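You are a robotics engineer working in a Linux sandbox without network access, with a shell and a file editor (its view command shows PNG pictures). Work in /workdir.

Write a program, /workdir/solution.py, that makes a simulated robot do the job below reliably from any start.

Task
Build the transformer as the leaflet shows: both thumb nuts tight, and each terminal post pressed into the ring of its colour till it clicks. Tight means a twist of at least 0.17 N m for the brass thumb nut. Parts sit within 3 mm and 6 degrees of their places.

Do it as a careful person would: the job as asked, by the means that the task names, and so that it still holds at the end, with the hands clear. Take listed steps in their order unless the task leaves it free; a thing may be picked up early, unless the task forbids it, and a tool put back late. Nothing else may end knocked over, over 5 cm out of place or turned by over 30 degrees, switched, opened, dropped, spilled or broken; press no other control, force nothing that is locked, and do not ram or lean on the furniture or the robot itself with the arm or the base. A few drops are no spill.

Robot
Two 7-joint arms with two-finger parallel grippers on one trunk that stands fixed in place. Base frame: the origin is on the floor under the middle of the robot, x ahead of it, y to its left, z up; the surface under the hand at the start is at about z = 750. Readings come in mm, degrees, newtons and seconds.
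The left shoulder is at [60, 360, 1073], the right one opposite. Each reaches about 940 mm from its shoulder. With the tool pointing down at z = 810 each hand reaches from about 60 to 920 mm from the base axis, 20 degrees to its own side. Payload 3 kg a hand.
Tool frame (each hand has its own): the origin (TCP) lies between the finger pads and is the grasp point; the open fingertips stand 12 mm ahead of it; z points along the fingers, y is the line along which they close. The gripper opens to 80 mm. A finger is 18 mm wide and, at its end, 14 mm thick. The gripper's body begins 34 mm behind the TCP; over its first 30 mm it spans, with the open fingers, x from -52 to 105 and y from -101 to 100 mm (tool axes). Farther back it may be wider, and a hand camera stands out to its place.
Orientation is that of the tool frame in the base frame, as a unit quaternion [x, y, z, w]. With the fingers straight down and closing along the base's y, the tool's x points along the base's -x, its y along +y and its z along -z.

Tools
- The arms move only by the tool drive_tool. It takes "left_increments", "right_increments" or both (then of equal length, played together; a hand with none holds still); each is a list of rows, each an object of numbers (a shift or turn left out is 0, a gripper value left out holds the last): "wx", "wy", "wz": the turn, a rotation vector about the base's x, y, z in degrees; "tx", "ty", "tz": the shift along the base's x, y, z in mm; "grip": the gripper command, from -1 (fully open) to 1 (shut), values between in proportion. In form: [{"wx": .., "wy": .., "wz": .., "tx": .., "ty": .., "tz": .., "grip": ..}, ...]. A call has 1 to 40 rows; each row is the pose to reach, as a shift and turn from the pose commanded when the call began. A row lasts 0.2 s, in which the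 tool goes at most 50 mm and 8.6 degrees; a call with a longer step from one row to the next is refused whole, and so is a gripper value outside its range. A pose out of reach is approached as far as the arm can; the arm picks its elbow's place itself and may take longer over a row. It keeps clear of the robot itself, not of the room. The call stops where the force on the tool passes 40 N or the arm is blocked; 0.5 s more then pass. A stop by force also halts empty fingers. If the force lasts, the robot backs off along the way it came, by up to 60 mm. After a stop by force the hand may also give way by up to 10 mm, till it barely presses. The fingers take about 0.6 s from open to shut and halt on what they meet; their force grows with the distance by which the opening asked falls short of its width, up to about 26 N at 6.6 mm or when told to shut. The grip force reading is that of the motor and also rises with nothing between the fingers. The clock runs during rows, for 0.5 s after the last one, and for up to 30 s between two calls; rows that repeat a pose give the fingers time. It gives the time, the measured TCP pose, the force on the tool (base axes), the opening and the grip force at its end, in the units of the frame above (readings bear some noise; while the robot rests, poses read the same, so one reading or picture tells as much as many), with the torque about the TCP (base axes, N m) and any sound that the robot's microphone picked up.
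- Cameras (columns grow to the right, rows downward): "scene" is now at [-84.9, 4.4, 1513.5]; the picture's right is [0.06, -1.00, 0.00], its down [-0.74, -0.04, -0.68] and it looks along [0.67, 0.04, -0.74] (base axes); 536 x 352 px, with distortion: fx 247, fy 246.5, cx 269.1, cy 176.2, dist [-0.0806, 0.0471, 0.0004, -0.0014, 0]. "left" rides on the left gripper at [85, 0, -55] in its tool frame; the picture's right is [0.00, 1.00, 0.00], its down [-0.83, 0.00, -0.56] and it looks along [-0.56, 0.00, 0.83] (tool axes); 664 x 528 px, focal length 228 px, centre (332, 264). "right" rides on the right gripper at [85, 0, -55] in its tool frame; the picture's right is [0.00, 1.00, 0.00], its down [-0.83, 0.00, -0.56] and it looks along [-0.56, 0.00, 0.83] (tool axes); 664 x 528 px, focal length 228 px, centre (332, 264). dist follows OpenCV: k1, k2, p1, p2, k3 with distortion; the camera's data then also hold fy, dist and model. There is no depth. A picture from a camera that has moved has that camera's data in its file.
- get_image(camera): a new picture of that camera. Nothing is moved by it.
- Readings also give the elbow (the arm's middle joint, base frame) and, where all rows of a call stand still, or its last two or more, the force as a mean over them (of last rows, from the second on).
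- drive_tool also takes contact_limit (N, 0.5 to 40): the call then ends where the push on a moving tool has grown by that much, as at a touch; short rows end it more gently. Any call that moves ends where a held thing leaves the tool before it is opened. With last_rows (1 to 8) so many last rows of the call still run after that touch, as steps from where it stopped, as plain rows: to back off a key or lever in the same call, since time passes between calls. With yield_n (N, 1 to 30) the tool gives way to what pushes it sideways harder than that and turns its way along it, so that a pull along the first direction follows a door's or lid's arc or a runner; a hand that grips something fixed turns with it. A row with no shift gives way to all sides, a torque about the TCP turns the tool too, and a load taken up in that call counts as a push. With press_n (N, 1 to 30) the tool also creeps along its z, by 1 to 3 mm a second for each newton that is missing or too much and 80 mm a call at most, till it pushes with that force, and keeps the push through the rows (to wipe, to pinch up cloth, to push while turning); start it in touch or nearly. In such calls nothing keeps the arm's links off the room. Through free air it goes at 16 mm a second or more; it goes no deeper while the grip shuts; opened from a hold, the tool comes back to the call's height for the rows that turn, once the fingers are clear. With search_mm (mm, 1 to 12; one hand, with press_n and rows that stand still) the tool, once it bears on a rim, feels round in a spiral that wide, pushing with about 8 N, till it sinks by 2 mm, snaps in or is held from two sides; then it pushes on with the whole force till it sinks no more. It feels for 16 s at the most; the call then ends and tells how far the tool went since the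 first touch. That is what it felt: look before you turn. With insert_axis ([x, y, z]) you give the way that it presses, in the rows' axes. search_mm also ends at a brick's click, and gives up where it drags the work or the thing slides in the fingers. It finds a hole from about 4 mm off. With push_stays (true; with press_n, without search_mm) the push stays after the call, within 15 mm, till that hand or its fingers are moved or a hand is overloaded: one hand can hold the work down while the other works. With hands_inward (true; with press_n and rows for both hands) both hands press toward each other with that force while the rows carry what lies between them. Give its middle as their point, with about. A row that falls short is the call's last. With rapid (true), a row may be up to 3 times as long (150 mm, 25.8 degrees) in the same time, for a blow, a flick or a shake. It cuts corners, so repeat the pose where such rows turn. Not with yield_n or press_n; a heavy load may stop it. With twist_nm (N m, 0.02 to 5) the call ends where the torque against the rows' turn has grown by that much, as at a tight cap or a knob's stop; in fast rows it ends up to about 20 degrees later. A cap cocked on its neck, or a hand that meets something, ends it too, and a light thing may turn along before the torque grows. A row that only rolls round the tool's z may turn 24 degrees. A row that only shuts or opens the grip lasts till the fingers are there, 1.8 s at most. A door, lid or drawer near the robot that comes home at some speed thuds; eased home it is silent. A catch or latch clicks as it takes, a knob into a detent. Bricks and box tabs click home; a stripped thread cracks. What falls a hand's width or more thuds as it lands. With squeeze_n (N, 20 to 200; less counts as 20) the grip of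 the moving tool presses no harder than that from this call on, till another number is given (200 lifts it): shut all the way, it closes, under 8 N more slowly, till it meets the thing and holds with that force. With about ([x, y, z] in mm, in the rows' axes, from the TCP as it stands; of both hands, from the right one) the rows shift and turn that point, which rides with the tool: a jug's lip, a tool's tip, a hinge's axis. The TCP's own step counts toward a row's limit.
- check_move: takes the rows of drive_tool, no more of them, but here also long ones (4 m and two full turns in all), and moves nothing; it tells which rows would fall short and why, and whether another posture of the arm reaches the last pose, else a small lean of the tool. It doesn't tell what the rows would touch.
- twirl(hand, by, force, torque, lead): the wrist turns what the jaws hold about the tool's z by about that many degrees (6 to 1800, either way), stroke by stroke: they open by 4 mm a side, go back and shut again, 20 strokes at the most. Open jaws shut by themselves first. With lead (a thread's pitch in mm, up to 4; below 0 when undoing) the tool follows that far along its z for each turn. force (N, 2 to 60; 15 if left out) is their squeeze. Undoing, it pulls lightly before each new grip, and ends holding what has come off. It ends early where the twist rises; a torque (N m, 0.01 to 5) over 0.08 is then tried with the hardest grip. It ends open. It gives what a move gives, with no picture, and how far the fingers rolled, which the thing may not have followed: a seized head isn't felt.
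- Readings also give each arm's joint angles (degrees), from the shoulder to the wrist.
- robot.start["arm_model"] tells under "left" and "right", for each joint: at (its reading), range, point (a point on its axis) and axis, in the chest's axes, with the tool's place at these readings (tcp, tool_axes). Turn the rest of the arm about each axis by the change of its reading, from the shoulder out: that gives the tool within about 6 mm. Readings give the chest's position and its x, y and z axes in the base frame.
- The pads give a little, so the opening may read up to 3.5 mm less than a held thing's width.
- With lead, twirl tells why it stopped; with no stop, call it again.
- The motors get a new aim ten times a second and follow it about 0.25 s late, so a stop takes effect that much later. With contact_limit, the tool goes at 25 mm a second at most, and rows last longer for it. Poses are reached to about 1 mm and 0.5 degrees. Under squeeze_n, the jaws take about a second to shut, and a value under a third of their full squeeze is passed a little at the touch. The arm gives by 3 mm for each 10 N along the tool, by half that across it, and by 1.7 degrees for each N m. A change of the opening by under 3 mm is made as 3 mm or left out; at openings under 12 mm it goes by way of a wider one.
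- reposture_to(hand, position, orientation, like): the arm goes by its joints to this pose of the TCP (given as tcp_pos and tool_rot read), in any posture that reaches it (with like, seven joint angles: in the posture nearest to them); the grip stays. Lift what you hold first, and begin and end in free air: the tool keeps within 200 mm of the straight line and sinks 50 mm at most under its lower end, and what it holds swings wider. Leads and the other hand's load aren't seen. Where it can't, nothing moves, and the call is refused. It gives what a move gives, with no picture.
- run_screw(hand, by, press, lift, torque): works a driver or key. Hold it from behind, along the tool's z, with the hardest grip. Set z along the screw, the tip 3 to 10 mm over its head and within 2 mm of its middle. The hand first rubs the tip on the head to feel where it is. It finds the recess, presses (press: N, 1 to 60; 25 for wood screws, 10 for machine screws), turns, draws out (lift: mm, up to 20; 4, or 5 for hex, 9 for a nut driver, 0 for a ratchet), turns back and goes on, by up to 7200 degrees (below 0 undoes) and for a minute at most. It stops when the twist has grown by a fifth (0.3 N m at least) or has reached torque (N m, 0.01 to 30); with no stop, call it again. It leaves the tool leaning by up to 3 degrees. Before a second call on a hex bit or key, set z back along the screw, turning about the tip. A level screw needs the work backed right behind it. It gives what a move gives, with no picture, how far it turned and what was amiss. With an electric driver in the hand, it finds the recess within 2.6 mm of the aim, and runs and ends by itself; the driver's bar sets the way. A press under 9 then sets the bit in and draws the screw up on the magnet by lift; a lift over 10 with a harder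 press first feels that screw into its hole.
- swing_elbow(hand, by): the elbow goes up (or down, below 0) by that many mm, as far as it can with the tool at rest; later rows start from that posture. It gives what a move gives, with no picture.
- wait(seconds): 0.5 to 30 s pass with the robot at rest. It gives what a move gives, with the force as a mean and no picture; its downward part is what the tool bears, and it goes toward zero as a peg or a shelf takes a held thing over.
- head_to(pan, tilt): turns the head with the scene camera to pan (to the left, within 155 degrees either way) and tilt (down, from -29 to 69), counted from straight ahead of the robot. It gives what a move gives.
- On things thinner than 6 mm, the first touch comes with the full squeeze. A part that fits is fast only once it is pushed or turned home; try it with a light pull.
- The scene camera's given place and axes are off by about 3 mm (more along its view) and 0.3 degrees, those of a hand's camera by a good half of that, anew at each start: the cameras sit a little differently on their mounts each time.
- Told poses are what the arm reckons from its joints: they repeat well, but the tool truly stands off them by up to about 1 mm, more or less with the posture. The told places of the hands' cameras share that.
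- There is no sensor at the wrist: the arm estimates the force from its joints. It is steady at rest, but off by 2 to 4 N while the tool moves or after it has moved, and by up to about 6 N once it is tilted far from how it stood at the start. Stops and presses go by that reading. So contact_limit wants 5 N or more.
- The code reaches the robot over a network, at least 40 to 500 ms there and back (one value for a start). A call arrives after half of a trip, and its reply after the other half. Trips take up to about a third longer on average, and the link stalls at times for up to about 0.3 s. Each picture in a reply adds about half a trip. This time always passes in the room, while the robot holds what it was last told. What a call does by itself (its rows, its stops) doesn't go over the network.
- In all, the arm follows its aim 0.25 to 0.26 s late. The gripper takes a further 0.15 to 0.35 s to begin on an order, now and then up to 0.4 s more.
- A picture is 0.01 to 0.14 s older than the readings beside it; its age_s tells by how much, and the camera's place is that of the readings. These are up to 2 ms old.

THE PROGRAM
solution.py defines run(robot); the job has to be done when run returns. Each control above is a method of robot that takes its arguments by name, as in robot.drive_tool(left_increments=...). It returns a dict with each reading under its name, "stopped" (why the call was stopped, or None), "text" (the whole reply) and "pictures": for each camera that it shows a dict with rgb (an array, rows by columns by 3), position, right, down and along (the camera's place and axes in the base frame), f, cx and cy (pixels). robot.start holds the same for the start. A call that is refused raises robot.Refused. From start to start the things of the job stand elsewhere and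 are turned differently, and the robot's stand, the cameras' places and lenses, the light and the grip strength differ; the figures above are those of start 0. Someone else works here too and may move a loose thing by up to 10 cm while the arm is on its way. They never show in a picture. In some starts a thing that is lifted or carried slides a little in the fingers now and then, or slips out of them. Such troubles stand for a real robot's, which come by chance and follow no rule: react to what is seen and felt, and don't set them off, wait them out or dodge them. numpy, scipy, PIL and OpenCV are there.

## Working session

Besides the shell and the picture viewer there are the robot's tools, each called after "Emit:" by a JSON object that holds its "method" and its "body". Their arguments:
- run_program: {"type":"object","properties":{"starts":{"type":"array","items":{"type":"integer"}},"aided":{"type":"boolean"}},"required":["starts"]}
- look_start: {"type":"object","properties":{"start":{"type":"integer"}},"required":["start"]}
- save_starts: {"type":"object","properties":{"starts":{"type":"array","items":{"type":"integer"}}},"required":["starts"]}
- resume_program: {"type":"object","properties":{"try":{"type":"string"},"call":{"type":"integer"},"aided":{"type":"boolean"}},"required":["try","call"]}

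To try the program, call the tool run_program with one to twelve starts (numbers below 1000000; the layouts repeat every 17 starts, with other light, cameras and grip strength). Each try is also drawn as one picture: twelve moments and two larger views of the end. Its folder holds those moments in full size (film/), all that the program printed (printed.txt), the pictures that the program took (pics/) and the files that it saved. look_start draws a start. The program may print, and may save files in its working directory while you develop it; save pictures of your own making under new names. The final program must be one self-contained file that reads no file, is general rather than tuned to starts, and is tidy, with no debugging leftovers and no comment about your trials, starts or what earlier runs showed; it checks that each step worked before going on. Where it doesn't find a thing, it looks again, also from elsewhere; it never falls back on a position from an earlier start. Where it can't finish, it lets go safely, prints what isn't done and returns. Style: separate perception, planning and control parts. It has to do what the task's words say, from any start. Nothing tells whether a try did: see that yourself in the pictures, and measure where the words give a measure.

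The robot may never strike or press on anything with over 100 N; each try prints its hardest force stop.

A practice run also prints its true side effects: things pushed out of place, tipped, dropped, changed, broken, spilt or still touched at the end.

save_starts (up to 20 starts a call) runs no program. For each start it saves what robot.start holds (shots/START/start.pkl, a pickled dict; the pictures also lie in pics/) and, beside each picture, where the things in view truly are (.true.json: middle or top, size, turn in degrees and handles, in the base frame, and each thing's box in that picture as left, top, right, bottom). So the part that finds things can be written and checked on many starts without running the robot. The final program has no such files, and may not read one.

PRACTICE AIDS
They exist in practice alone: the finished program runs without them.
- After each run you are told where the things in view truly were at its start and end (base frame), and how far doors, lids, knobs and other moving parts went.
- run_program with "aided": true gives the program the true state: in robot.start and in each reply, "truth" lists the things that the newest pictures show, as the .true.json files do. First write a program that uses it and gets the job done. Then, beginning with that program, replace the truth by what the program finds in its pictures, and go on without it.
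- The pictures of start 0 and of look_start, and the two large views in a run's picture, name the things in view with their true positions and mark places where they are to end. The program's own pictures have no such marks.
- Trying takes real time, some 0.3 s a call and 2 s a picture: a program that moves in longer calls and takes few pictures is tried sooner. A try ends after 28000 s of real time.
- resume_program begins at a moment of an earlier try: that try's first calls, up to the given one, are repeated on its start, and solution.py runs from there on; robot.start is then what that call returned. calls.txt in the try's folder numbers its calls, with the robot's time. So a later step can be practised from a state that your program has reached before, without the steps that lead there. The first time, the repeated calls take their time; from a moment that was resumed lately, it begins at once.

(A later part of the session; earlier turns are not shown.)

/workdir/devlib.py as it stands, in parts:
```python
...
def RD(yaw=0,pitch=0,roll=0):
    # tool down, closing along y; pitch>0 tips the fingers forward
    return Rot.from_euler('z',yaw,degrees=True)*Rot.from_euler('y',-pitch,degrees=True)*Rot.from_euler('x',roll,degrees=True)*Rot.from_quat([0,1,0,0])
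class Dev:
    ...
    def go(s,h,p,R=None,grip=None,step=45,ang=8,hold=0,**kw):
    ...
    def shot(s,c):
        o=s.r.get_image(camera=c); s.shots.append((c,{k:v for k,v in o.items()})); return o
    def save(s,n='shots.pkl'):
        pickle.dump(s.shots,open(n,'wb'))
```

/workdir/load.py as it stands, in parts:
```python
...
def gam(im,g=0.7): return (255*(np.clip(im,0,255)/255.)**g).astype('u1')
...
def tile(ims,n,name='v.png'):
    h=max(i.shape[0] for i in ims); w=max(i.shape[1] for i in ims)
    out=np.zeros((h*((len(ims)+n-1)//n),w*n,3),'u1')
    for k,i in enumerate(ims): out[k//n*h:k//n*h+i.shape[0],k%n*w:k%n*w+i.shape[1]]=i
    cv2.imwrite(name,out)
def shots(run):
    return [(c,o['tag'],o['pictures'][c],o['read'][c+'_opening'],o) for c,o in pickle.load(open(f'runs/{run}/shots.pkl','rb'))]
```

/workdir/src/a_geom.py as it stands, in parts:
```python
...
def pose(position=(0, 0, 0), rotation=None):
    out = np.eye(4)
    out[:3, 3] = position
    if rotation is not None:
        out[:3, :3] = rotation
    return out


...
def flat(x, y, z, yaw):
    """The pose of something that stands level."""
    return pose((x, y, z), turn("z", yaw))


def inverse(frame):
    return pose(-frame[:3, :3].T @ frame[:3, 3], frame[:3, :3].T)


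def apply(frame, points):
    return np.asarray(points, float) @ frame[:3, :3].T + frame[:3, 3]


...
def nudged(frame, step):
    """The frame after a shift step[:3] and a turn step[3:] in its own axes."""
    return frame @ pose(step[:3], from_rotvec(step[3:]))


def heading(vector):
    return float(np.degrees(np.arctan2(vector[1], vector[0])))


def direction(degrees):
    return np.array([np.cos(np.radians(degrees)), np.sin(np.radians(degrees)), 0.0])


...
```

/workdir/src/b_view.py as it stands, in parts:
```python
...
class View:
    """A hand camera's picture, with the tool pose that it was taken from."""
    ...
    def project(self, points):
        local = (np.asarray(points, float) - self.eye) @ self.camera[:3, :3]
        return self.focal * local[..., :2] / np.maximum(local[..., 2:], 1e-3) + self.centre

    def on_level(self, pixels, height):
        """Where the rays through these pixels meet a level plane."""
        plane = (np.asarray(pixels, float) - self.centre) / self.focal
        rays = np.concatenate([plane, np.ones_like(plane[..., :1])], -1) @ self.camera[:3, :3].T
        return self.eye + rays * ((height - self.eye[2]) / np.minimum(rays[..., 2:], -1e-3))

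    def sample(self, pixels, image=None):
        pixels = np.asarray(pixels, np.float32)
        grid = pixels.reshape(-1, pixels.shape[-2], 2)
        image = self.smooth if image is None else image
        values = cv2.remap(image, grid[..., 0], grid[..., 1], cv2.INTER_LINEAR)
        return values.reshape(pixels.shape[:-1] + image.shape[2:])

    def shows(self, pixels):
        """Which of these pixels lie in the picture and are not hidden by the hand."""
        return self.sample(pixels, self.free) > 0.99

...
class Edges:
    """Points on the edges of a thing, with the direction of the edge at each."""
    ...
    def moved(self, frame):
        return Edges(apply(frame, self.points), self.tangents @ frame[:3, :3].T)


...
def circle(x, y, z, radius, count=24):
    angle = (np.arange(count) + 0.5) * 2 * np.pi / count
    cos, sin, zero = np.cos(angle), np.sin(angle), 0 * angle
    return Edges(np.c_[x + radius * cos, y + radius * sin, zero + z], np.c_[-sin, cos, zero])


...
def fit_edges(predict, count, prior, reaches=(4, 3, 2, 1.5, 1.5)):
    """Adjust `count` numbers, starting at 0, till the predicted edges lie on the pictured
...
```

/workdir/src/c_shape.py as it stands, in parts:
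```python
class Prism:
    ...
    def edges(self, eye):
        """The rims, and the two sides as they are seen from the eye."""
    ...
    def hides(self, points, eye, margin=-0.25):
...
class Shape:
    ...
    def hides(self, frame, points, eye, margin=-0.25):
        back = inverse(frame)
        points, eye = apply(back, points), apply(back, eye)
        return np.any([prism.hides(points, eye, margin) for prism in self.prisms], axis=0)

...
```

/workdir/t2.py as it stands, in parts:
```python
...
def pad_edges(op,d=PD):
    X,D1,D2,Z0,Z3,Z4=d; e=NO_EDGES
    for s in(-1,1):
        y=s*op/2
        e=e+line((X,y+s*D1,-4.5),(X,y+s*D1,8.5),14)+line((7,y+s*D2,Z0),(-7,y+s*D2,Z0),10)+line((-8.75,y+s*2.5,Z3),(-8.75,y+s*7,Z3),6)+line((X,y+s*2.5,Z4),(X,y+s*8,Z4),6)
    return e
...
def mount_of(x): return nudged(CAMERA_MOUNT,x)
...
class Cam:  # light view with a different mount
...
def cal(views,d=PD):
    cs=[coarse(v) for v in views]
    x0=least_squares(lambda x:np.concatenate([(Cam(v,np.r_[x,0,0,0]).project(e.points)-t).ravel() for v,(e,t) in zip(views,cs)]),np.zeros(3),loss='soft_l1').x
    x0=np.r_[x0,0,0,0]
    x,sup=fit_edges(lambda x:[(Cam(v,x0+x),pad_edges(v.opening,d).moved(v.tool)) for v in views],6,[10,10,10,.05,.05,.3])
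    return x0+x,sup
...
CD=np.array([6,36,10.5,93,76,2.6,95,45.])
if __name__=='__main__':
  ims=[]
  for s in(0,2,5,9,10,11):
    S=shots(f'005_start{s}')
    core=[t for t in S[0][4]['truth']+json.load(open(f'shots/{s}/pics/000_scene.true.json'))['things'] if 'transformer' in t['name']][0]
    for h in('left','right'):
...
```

View /workdir/v.png

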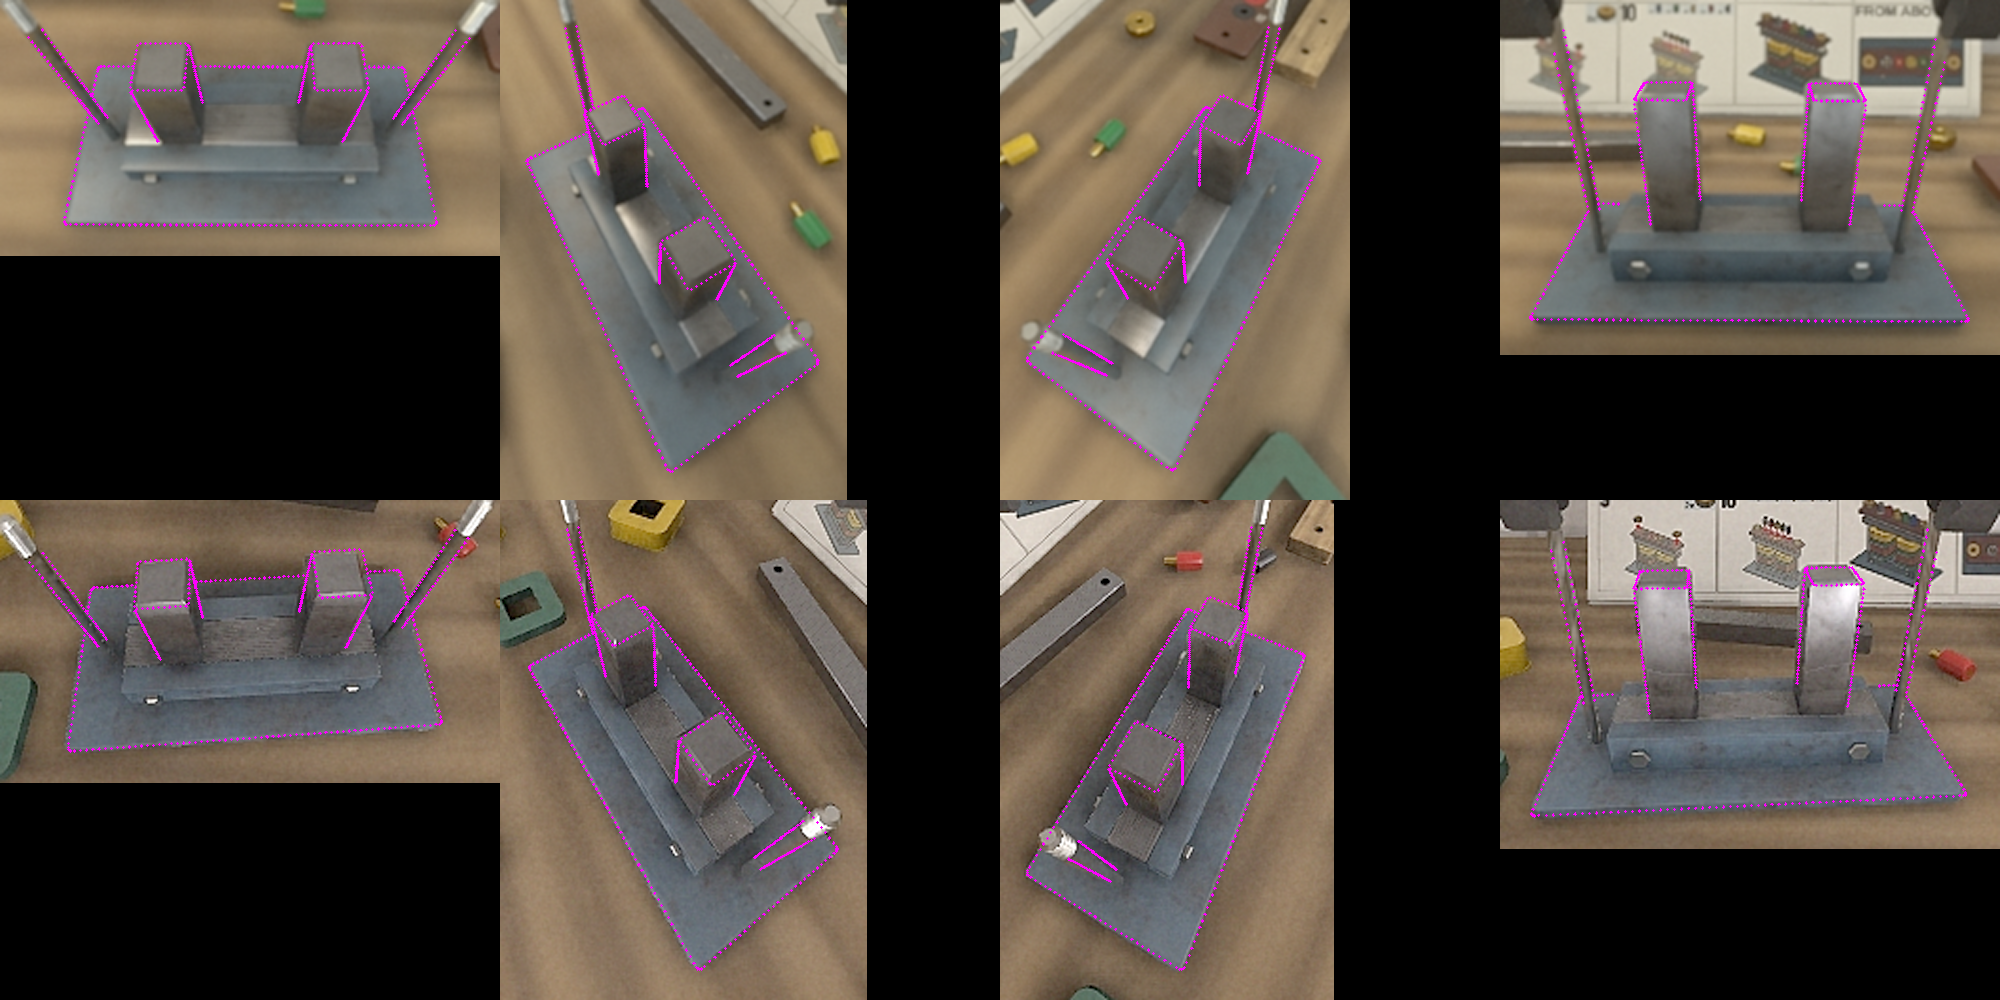

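```bash
cd /workdir; cat > t3.py <<'E'
from t2 import *
def lin(shapef,d0,T,v):
    eye=apply(inverse(T),v.eye)
    def alle(d):
        s=shapef(d); return sum((p.edges(eye) for p in s.prisms),s.marks)
    e=alle(d0); pts=apply(T,e.points); m=~shapef(d0).hides(T,pts,v.eye)&v.shows(v.project(pts))
    J=np.stack([(alle(d0+1e-6*u).points-e.points)[m]/1e-6 for u in np.eye(len(d0))],-1)
    return e[m],J
if __name__=='__main__':
  PD0=np.array([8.75,9.3,8.3,-5.9,-5.7,10.3]); CD0=np.array([6.01,36,10.3,93.01,76,2.6,95.01,45.01])
  cams=[];cores=[]
  for s in(0,2,5,9,10,11):
    S=shots(f'005_start{s}')
    core=[t for t in json.load(open(f'shots/{s}/pics/000_scene.true.json'))['things'] if 'transformer' in t['name']][0]
    T=flat(*core['centre'][:2],750,core['yaw']); cores.append(T)
    for h in('left','right'):
        F=[View(p,op) for c,tag,p,op,o in S if c==h and tag=='fing']
        x,sup=cal(F,PD0)
        C=[View(p,op,mount_of(x)) for c,tag,p,op,o in S if c==h and tag=='core']
        cams.append((x,F,[(v,)+lin(core_shape,CD0,T,v) for v in C],T))
  # per camera: mount(6), core pose(6)
  def predict(p):
    out=[]; pd=PD0+p[:6]; pe={}
    for i,(x,F,C,T) in enumerate(cams):
        q=p[14+12*i:26+12*i]; TT=nudged(T,q[6:])
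        for v in F:
            k=v.opening
            if k not in pe: pe[k]=pad_edges(k,pd)
            out.append((Cam(v,x+q[:6]),pe[k].moved(v.tool)))
        for v,e,J in C: out.append((Cam(v,x+q[:6]),Edges(e.points+J@p[6:14],e.tangents).moved(TT)))
    return out
  prior=np.r_[[2]*14,np.tile([5,5,5,.2,.2,.2,3,3,1,.2,.2,2],12)]
  p,sup=fit_edges(predict,len(prior),prior,reaches=(3,2,1.5,1.5))
  print(sup,'pad',PD0+p[:6],'core',CD0+p[6:14])
  for i,(x,F,C,T) in enumerate(cams):
    q=p[14+12*i:26+12*i]; x2,s2=cal(F,PD0+p[:6]); print(x+q[:6],'fing only',x2,round(s2,2),'core',T[:3,:3]@q[6:9],q[9:])
E
time python3 t3.py
```

```text
0.8163573085846868 pad [ 8.6   9.29  7.92 -5.3  -4.99 10.06] core [ 6.48 34.89 10.73 92.25 75.83  2.77 94.35 44.53]
[ 1.53 -1.41  0.99  0.11  0.1   0.04] fing only [ 1.67 -1.58  1.09  0.    0.01  0.03] 0.99 core [-0.07  0.64 -0.87] [ 0.07 -0.05 -0.12]
[-1.76 -0.69  5.39  0.05  0.03 -0.12] fing only [-1.69 -0.78  5.4   0.   -0.   -0.09] 1.0 core [ 0.27 -0.06  0.06] [ 0.16 -0.08  0.03]
[ 2.14 -1.21 -1.52  0.16  0.   -0.13] fing only [ 2.14 -1.47 -1.41  0.    0.   -0.14] 0.99 core [ 0.69 -0.39 -0.  ] [ 0.12  0.06 -0.3 ]
[-2.42 -1.52 -1.5  -0.23  0.04  0.17] fing only [-2.37 -1.16 -1.69  0.    0.    0.14] 1.0 core [ 0.62 -1.12  1.21] [ 0.02 -0.09 -0.25]
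[ 1.52 -0.96  2.98  0.02 -0.01  0.33] fing only [ 1.34 -1.    3.   -0.    0.01  0.12] 1.0 core [ 0.14  0.18 -1.02] [-0.13  0.07 -0.23]
[ 0.11 -0.38 -1.98 -0.01  0.19 -0.18] fing only [ 0.49 -0.36 -1.99 -0.    0.   -0.12] 1.0 core [-0.14  0.19  0.29] [-0.09  0.07  0.3 ]
[-0.19  0.45  0.09  0.22  0.    0.31] fing only [-0.26  0.09  0.26  0.    0.    0.22] 1.0 core [-0.35  0.91 -1.33] [-0.    0.11 -0.33]
[ 0.15 -0.26  1.76  0.26 -0.   -0.04] fing only [ 0.19 -0.66  1.96  0.   -0.01  0.01] 1.0 core [0.85 0.18 0.76] [ 0.11  0.03 -0.31]
[-0.04 -0.56  4.21  0.    0.03 -0.06] fing only [ 0.05 -0.57  4.22 -0.    0.   -0.01] 1.0 core [-0.62  0.    0.08] [-0.14  0.01 -0.41]
[-0.43 -1.3  -0.3  -0.2   0.02 -0.34] fing only [-0.34 -0.96 -0.4   0.   -0.01 -0.27] 1.0 core [-0.21  0.59  1.02] [-0.12 -0.08 -0.36]
[ 2.11  0.07  1.88  0.04 -0.06  0.1 ] fing only [ 1.99 -0.02  1.89 -0.   -0.    0.07] 1.0 core [-0.68 -0.16 -0.8 ] [ 0.1   0.01 -0.22]
[ 3.21  1.68 -0.44  0.09  0.1  -0.14] fing only [ 3.5   1.57 -0.33  0.   -0.    0.01] 1.0 core [-0.18 -0.22  0.54] [-0.02 -0.02 -0.04]
real	0m10.907s
user	0m10.657s
sys	0m1.344s
```

```bash
cd /workdir; cat > t4.py <<'E'
from t2 import *
X0={'left':np.array([1.6,-1.5,1.05,.05,.05,.04]),'right':np.array([-1.72,-.73,5.4,0,0,-.1])}
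S=pickle.load(open('runs/003_start0/shots.pkl','rb'))
V=[View(o['pictures'][c],80,mount_of(X0[c])) for c,o in S]
def pl(v,o,a,b,ra,rb,res=.1,grid=5):
    A,B=np.meshgrid(np.arange(*ra,res),np.arange(*rb,res))
    uv=v.project(np.array(o)+A[...,None]*np.array(a)+B[...,None]*np.array(b)).astype('f4')
    im=gam(cv2.remap(v.rgb[:,:,::-1].copy(),uv[...,0],uv[...,1],cv2.INTER_CUBIC))
    for x in range(int(np.ceil(ra[0]/grid)*grid),int(ra[1]),grid):
        for y in range(int(np.ceil(rb[0]/grid)*grid),int(rb[1]),grid):
            cv2.circle(im,(int(round((x-ra[0])/res)),int(round((y-rb[0])/res))),1,(0,0,255) if x and y else (255,255,0),-1)
    return im
if __name__=='__main__':
  def top(i,x,y,z,yaw,r=32): return pl(V[i],[x,y,z],direction(yaw),direction(yaw-90),(-r,r),(-r,r),r/240)
  def side(i,x,y,z,r=24):
    d=np.array([x,y,0])-V[i].eye*[1,1,0]; return pl(V[i],[x,y,z],direction(heading(d)-90),[0,0,-1],(-r,r),(-r,r),r/240)
  b=V[12].on_level([664-1-452,528-1-238],757.5); print(b)
  tile([top(16,465,172,770,-140),top(17,440,293,774,-12),top(9,519,54,760,163),top(11,585,-148,764,-90,16),
   top(14,425,-211,764,-90,16),side(15,425,-211,757,16),top(12,*b,-90,24),top(10,708,-162+60,770,-91),],4)
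E
python3 t4.py
```

```text
[ 616.95 -367.14  757.5 ]
```

View /workdir/v.png

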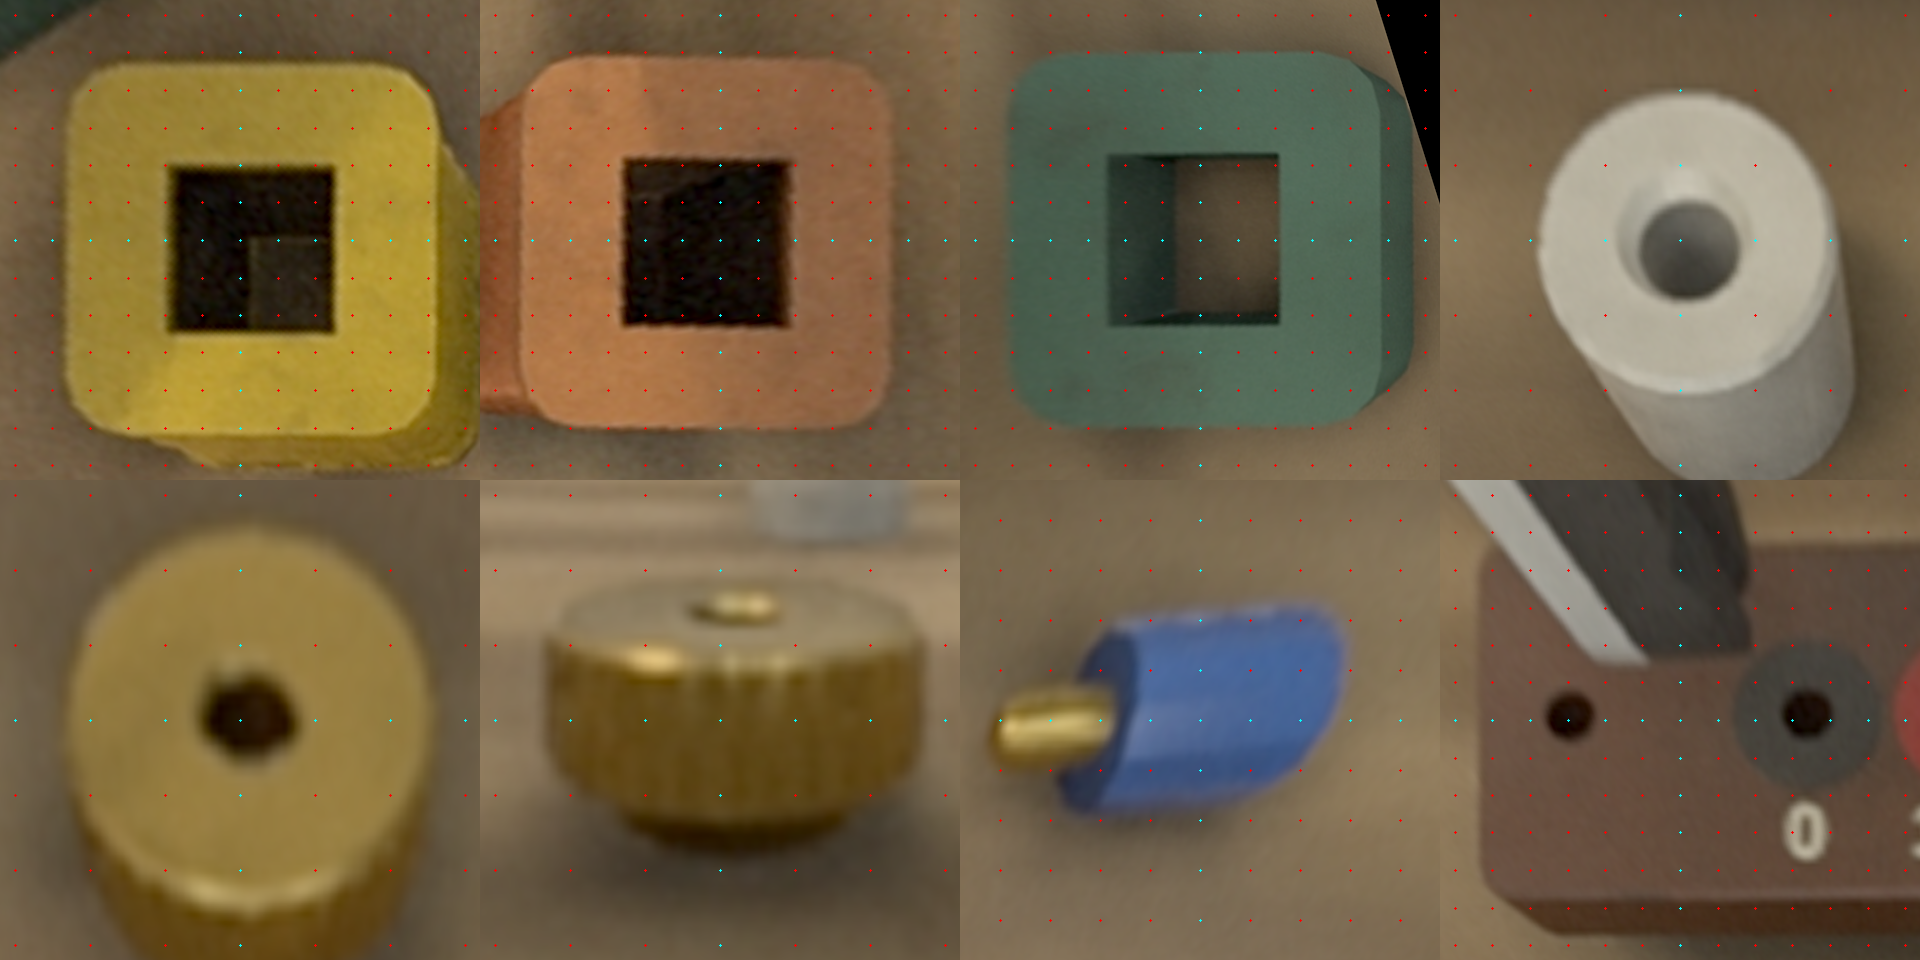

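```bash
cd /workdir; cat > t5.py <<'E'
from t2 import *
ims=[]
for s in(0,2,5,9,10,11):
    p=shots(f'005_start{s}')[-1][2]; ims.append(cv2.resize(p['rgb'][::-1,::-1,::-1][150:440,60:480].copy(),None,fx=1.5,fy=1.5,interpolation=cv2.INTER_CUBIC))
tile(ims,3,'v2.png')
ims=[]
for s in(9,10):
    S=[x for x in shots(f'005_start{s}') if x[1]=='survey']
    for i in (1,2,5,6,7,3): ims.append(S[i][2]['rgb'][::-1,::-1,::-1][50:])
tile([cv2.resize(i,None,fx=.75,fy=.75,interpolation=cv2.INTER_AREA) for i in ims],4)
E
python3 t5.py
```

```text
(no output)
```

View /workdir/v.png

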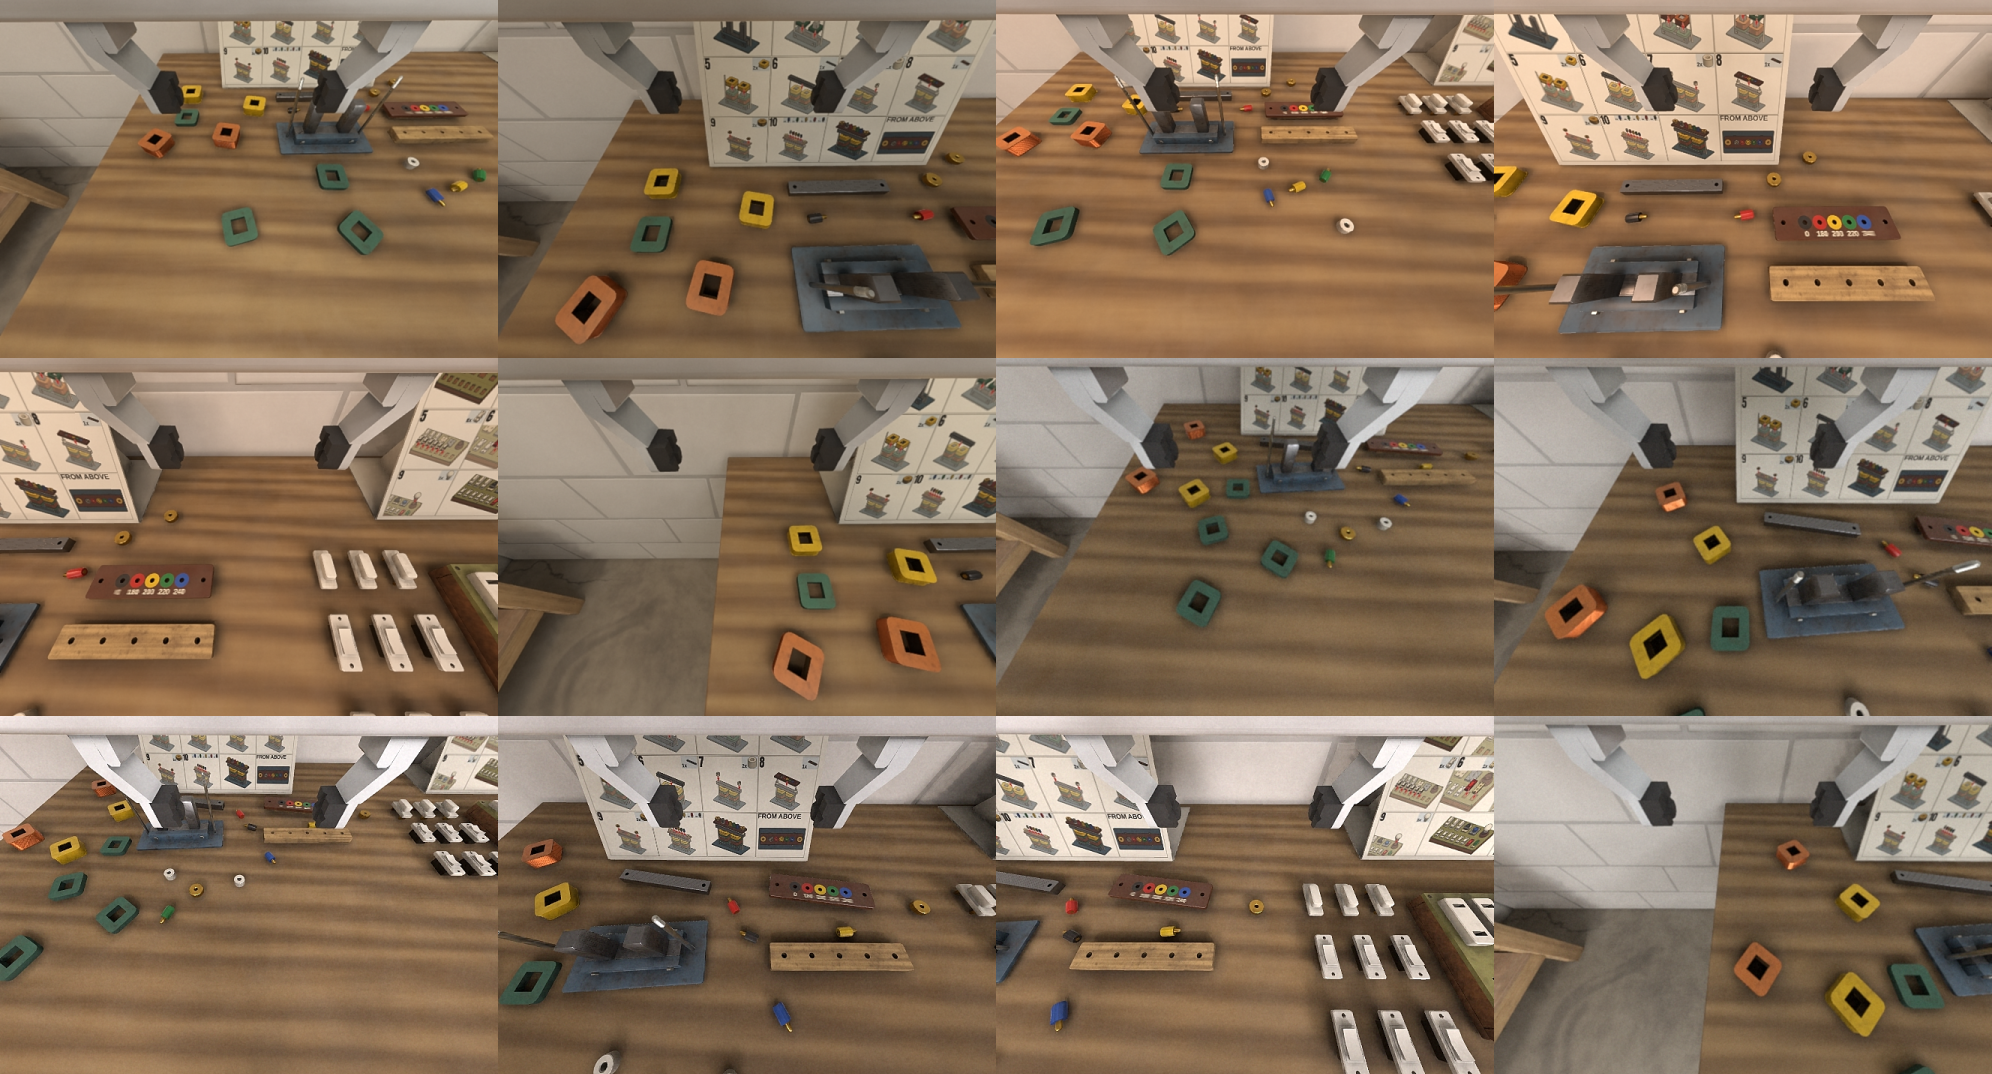

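View /workdir/v2.png

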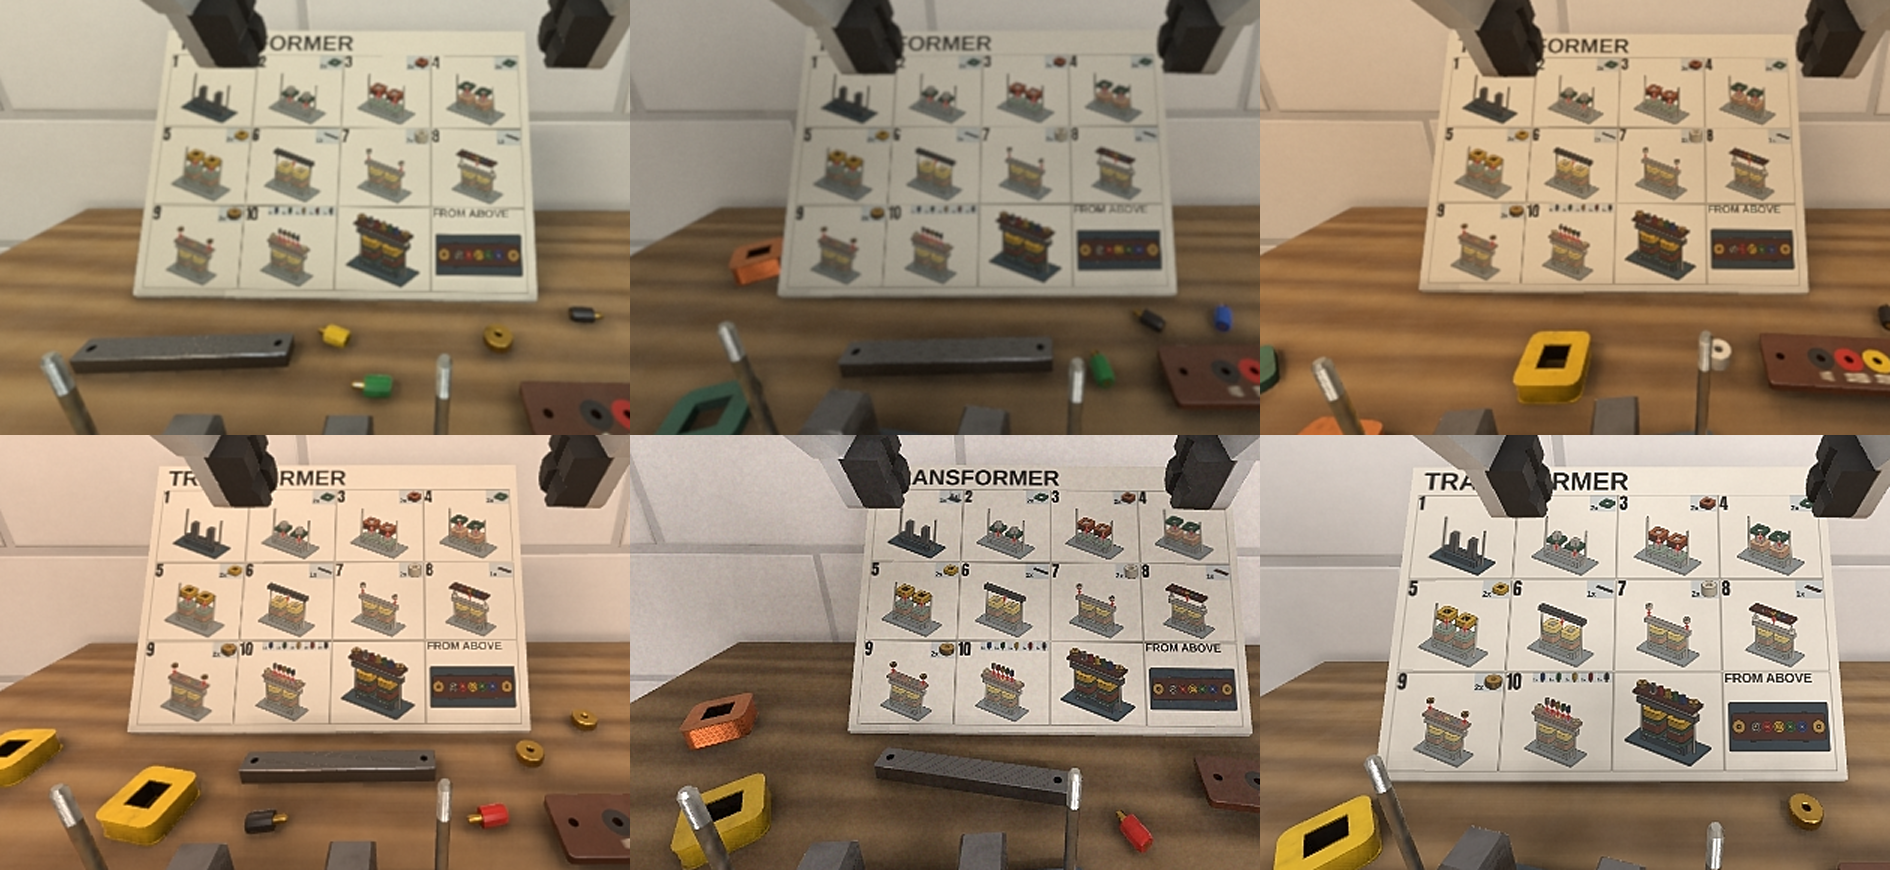

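```bash
cd /workdir; cat > t6.py <<'E'
from t2 import *
PD0=np.array([8.6,9.29,7.92,-5.3,-4.99,10.06])
def views(s,tags):
    S=shots(f'005_start{s}'); out=[]
    for h in('left','right'):
        x,_=cal([View(p,op) for c,tag,p,op,o in S if c==h and tag=='fing'],PD0)
        out+=[View(p,op,mount_of(x)) for c,tag,p,op,o in S if c==h and tag in tags]
    return out
if __name__=='__main__':
  V=views(0,['leaflet'])[0]
  # corners read off the enlarged picture
  c=np.array([[135,293],[537,298],[166,31],[508,31]])/1.5+[60,150]; px=np.array([663,527])-c
  f=V.on_level(px[:2],752); print('foot',f)
  w=norm(f[0]-f[1])
  for z in range(950,1040,10):
    t=V.on_level(px[2:],z) ; 
  rays=[np.r_[(p-V.centre)/V.focal,1]@V.camera[:3,:3].T for p in px[2:]]
  k=w/norm(rays[0]/rays[0][0]-rays[1]/rays[1][0]); print('top',[V.eye+k*r/r[0] for r in rays])
  ims=[]
  for s in(0,2,5,9,10,11):
    Vs=views(s,['survey']); X,Y=np.meshgrid(np.arange(1100,340,-2.),np.arange(560,-700,-2.),indexing='ij')
    P=np.stack([X,Y,0*X+750],-1); best=np.full(X.shape,-1e9); im=np.zeros(X.shape+(3,))
    for v in Vs:
        px=v.project(P); sc=np.where(v.shows(px),-norm(P-v.eye,axis=-1),-1e9); m=sc>best; im[m]=v.sample(px,v.rgb)[m]; best=np.maximum(best,sc)
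    im=gam(im[...,::-1]).copy()
    for x in range(400,1100,100):
        for y in range(-600,600,100): cv2.circle(im,((560-y)//2,(1100-x)//2),1,(0,0,255) if y and x!=800 else (255,255,0),-1)
    ims.append(im)
  tile(ims,3)
E
python3 t6.py
```

```text
foot [[ 843.78  298.23  752.  ]
 [ 840.32 -127.2   752.  ]]
top [array([1009.92,  311.24, 1014.07]), array([1009.92, -114.2 , 1015.35])]
```

View /workdir/v.png

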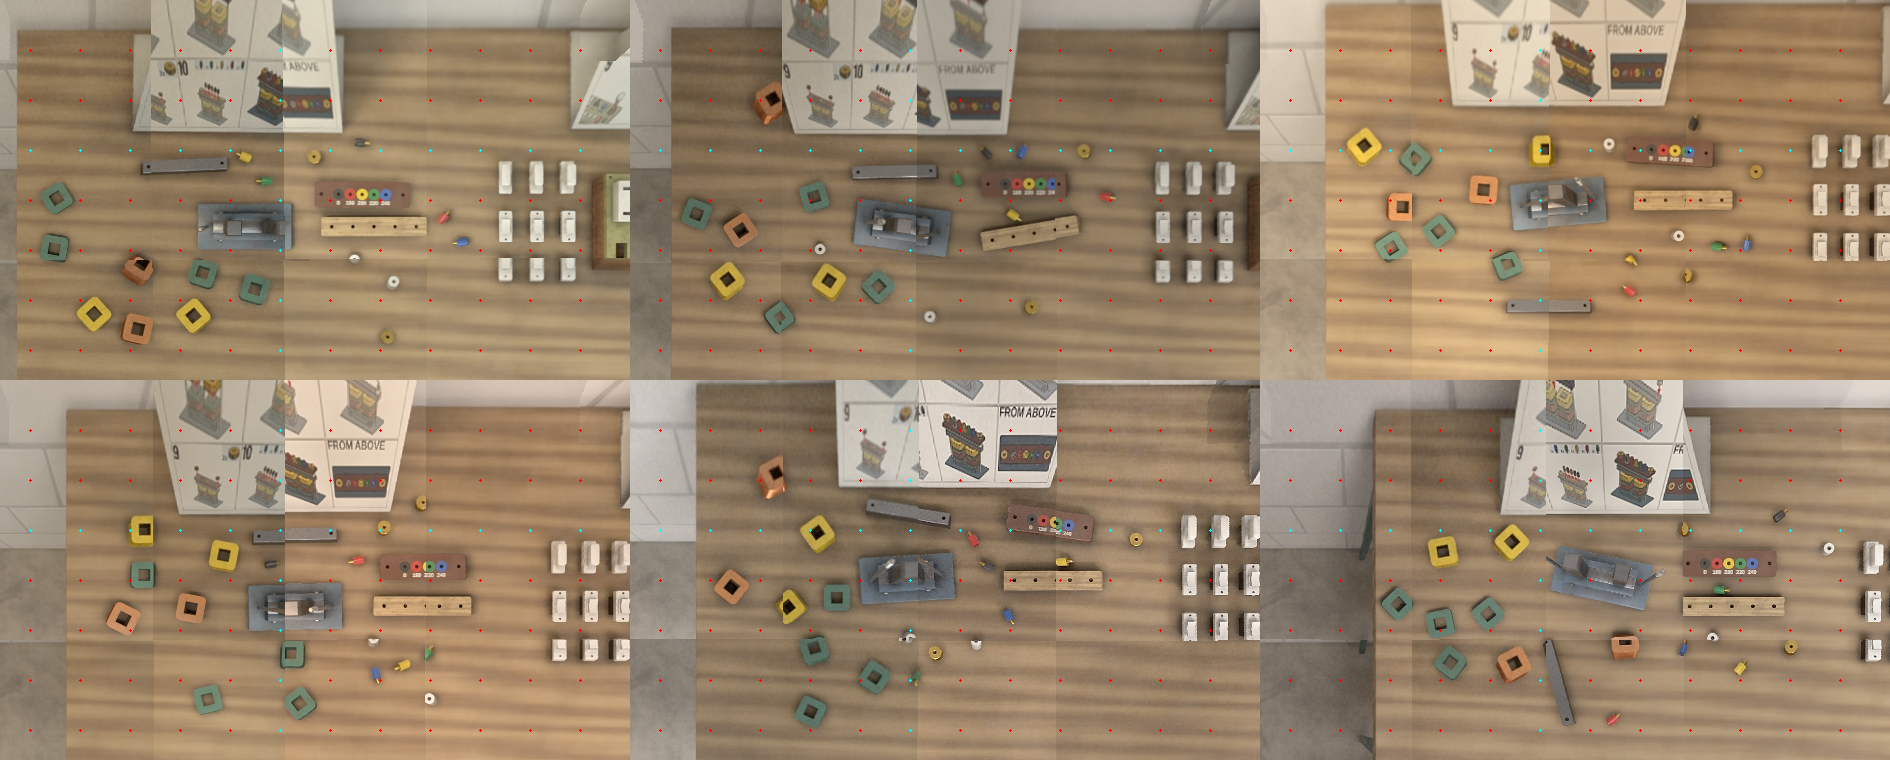

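```bash
cd /workdir; cat devlib.py - > solution.py <<'E'
def run(robot):
    d=Dev(robot); h='left'
    def rel(h,t=(0,0,0),w=(0,0,0),n=1,hold=0,**kw):
        g=kw.pop('grip',None)
        rows=[dict(zip(('tx','ty','tz','wx','wy','wz'),map(float,np.r_[t,w]*min(1,(i+1)/n))),**({} if g is None else {'grip':g})) for i in range(n+hold)]
        return robot.drive_tool(**{h+'_increments':rows},**kw)
    def st(o,h=h):
        w=(Rot.from_quat(o[h+'_tool_rot'])*RD(0).inv()).as_rotvec(degrees=True).round(2)
        print(o['time'],o[h+'_tcp_pos'],w,o[h+'_contact_force'],o[h+'_moment'],o[h+'_opening'],o[h+'_finger_force'],o['stopped'])
    d.go('right',[500,-400,1050])
    tgt=np.array([600,150,930.]); o=d.go(h,tgt); st(o)
    for k in range(2): st(robot.wait(seconds=1))
    for k in range(4):
        o=rel(h,tgt-o[h+'_tcp_pos'],(RD(0)*Rot.from_quat(o[h+'_tool_rot']).inv()).as_rotvec(degrees=True)); st(o)
    for k in range(4): st(rel(h,(0.3,0,0)))
    for k in range(3): st(rel(h,(-0.4,0,0)))
    o=rel(h,(0,0,-10),n=5); st(o)
    o=rel(h,(0,0,10),n=5); st(o)
    print(robot.check_move(left_increments=[{'tx':100},{'tx':250},{'tx':300,'tz':-160},{'wz':-170},{'wz':170}]))
    # yoke at (765,194), yaw 93
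    ax=np.array([np.cos(np.radians(93)),np.sin(np.radians(93)),0])
    for off in (0,35,70):
        c=np.array([765,194,0])+ax*off
        d.go(h,c+[0,0,930],RD(-87),grip=0)
        o=d.go(h,c+[0,0,768],step=25); st(o)
        o=d.go(h,c+[0,0,768],grip=1); st(o)
        st(robot.wait(seconds=1))
        o=d.go(h,c+[0,0,790],step=5); st(o)
        st(robot.wait(seconds=1)); d.shot(h)
        o=d.go(h,c+[0,0,768],step=5); st(o)
        o=d.go(h,c+[0,0,768],grip=0)
    print(o['text'])
    d.go(h,c+[0,0,930])
    d.save()
E
```

```text
(no output)
```

Emit:
{"method": "run_program", "body": {"starts": [0]}}

```text
start 0: the program ran to its end; ended at 63 s after 46 calls; force stops 0; side effects: none; picture: runs/006_start0/film.png
truly, at the start (base frame, mm): transformer core middle [648.0, 70.0, 820.0], turned -90.0 degrees; green spacer middle [519.0, 54.0, 755.0], turned 163.0 degrees; green spacer middle [604.0, 451.0, 755.0], turned 80.0 degrees; bare copper coil middle [440.0, 293.0, 762.0], turned -12.0 degrees; bare copper coil middle [561.0, 286.0, 762.0], turned -32.0 degrees; green spacer middle [703.0, 446.0, 755.0], turned 32.0 degrees; green spacer middle [552.0, 155.0, 755.0], turned 72.0 degrees; taped coil middle [468.0, 374.0, 760.0], turned -138.0 degrees; taped coil middle [465.0, 172.0, 760.0], turned -140.0 degrees; core yoke middle [765.0, 194.0, 758.0], turned 93.0 degrees; porcelain sleeve middle [585.0, -148.0, 757.0], turned 4.0 degrees; porcelain sleeve middle [531.0, -223.0, 757.0], turned -112.0 degrees; terminal board middle [708.0, -162.0, 766.0], turned -91.0 degrees; brass thumb nut middle [425.0, -211.0, 757.0], turned -24.0 degrees; brass thumb nut middle [782.0, -71.0, 757.0], turned -67.0 degrees; green terminal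 post middle [737.0, 36.0, 757.0], turned -92.0 degrees
truly, at the end (base frame, mm): transformer core middle [648.0, 70.0, 820.0], turned -90.0 degrees; green spacer middle [519.0, 54.0, 755.0], turned 163.0 degrees; green spacer middle [604.0, 451.0, 755.0], turned 80.0 degrees; bare copper coil middle [440.0, 293.0, 762.0], turned -12.0 degrees; bare copper coil middle [561.0, 286.0, 762.0], turned -32.0 degrees; green spacer middle [703.0, 446.0, 755.0], turned 32.0 degrees; green spacer middle [552.0, 155.0, 755.0], turned 72.0 degrees; taped coil middle [468.0, 374.0, 760.0], turned -138.0 degrees; taped coil middle [465.0, 172.0, 760.0], turned -140.0 degrees; core yoke middle [766.0, 194.0, 758.0], turned 93.0 degrees; porcelain sleeve middle [585.0, -148.0, 757.0], turned 4.0 degrees; porcelain sleeve middle [531.0, -223.0, 757.0], turned -112.0 degrees; terminal board middle [708.0, -162.0, 766.0], turned -91.0 degrees; brass thumb nut middle [425.0, -211.0, 757.0], turned -24.0 degrees; brass thumb nut middle [782.0, -71.0, 757.0], turned -67.0 degrees; green terminal post middle [737.0, 36.0, 757.0], turned -92.0 degrees
 [ -0.25   0.   -86.84] [0.5, 0.0, 0.0] [-0.11, -0.02, 0.08] 21.9 26.0 None
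30.4 [765.3, 193.9, 789.6] [ -0.38   0.13 -86.84] [-0.4, -0.5, -5.9] [0.06, -0.16, -0.01] 21.9 26.2 None
32.0 [765.4, 193.9, 790.1] [ -0.38   0.13 -86.84] [-0.4, -0.4, -5.7] [0.04, -0.16, -0.03] 21.9 26.1 None
34.0 [765.6, 193.6, 768.5] [ -0.25   0.   -86.84] [-0.3, 0.6, -4.7] [-0.17, -0.14, -0.04] 21.9 25.9 None
38.9 [764.0, 229.0, 768.1] [ -0.25   0.   -86.84] [-1.3, -0.6, 0.1] [0.02, -0.15, -0.06] 40.0 0.1 None
40.0 [763.7, 229.0, 767.7] [ -0.25   0.   -86.84] [-1.4, -0.8, 0.7] [0.05, -0.16, -0.04] 21.9 26.0 None
41.7 [763.7, 229.0, 767.7] [ -0.25   0.   -86.84] [-1.4, -0.6, 0.7] [0.06, -0.15, -0.06] 21.9 26.1 None
43.4 [763.7, 228.8, 789.4] [ -0.25   0.13 -86.84] [-0.2, 0.9, -4.3] [0.02, -0.07, -0.1] 21.9 25.7 None
45.1 [763.6, 229.0, 789.9] [ -0.25   0.13 -86.84] [-0.2, 0.9, -4.0] [0.02, -0.07, -0.1] 21.9 26.2 None
47.0 [763.5, 229.4, 768.0] [ -0.25   0.   -86.84] [-0.1, -0.8, -4.4] [0.15, -0.12, 0.02] 21.9 26.3 None
51.9 [762.0, 263.8, 768.1] [ -0.25   0.13 -86.84] [-1.9, -0.1, -0.1] [-0.01, -0.25, -0.1] 40.0 0.0 None
53.4 [761.7, 263.8, 767.7] [ -0.38   0.13 -86.84] [-0.6, -0.4, -0.5] [0.02, -0.08, -0.01] 21.9 25.9 None
55.1 [761.7, 263.9, 767.7] [ -0.38   0.   -86.92] [-0.8, -0.2, -0.5] [-0.16, -0.08, -0.13] 21.9 25.9 None
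56.8 [762.2, 264.1, 790.1] [ -0.51  -0.13 -86.92] [-1.3, 0.3, -3.7] [0.09, -0.26, -0.08] 21.9 26.5 None
58.5 [762.2, 264.1, 790.0] [ -0.51  -0.13 -86.92] [-1.6, 0.8, -3.2] [0.0, -0.27, -0.1] 21.9 26.0 None
60.5 [762.1, 264.3, 768.9] [ -0.88  -0.63 -86.92] [0.0, 0.7, -1.3] [-0.22, -0.15, 0.0] 21.8 25.6 None
time: 61.8
left_tcp_pos: [762.1, 264.1, 767.9]
left_tool_rot: [0.688, 0.726, -0.004, 0.001]
left_contact_force: [-0.5, 0.0, -0.6]
left_mean force: [-0.46, 0.27, -0.46]
left_moment: [-0.04, -0.12, -0.06]
left_opening: 40.0
left_finger_force: 0.1
left_joint angles: [-5.2, 53.7, 15.7, 84.7, -17.6, 44.2, -69.8]
left_elbow: [362.3, 364.8, 1195.8]
right_tcp_pos: [499.9, -400.3, 1050.1]
right_tool_rot: [0.0, 1.0, 0.0, 0.0]
right_contact_force: [0.6, 0.3, 0.2]
right_mean force: [0.58, 0.23, 0.2]
right_moment: [-0.12, -0.23, -0.22]
right_opening: 80.1
right_finger_force: 0.1
right_joint angles: [2.3, -16.9, -7.2, 140.2, -2.5, 56.7, -3.3]
right_elbow: [46.9, -371.2, 1398.9]
left joints allow a turn about the tool's z of: [150.0, -220.0]
chest position: [-0.0, 0.2, 1073.0]
chest axes: [[1.0, 0.0, 0.0], [0.0, 1.0, 0.0], [0.0, 0.0, 1.0]]
head pan, tilt: [3.2, 47.5]
```

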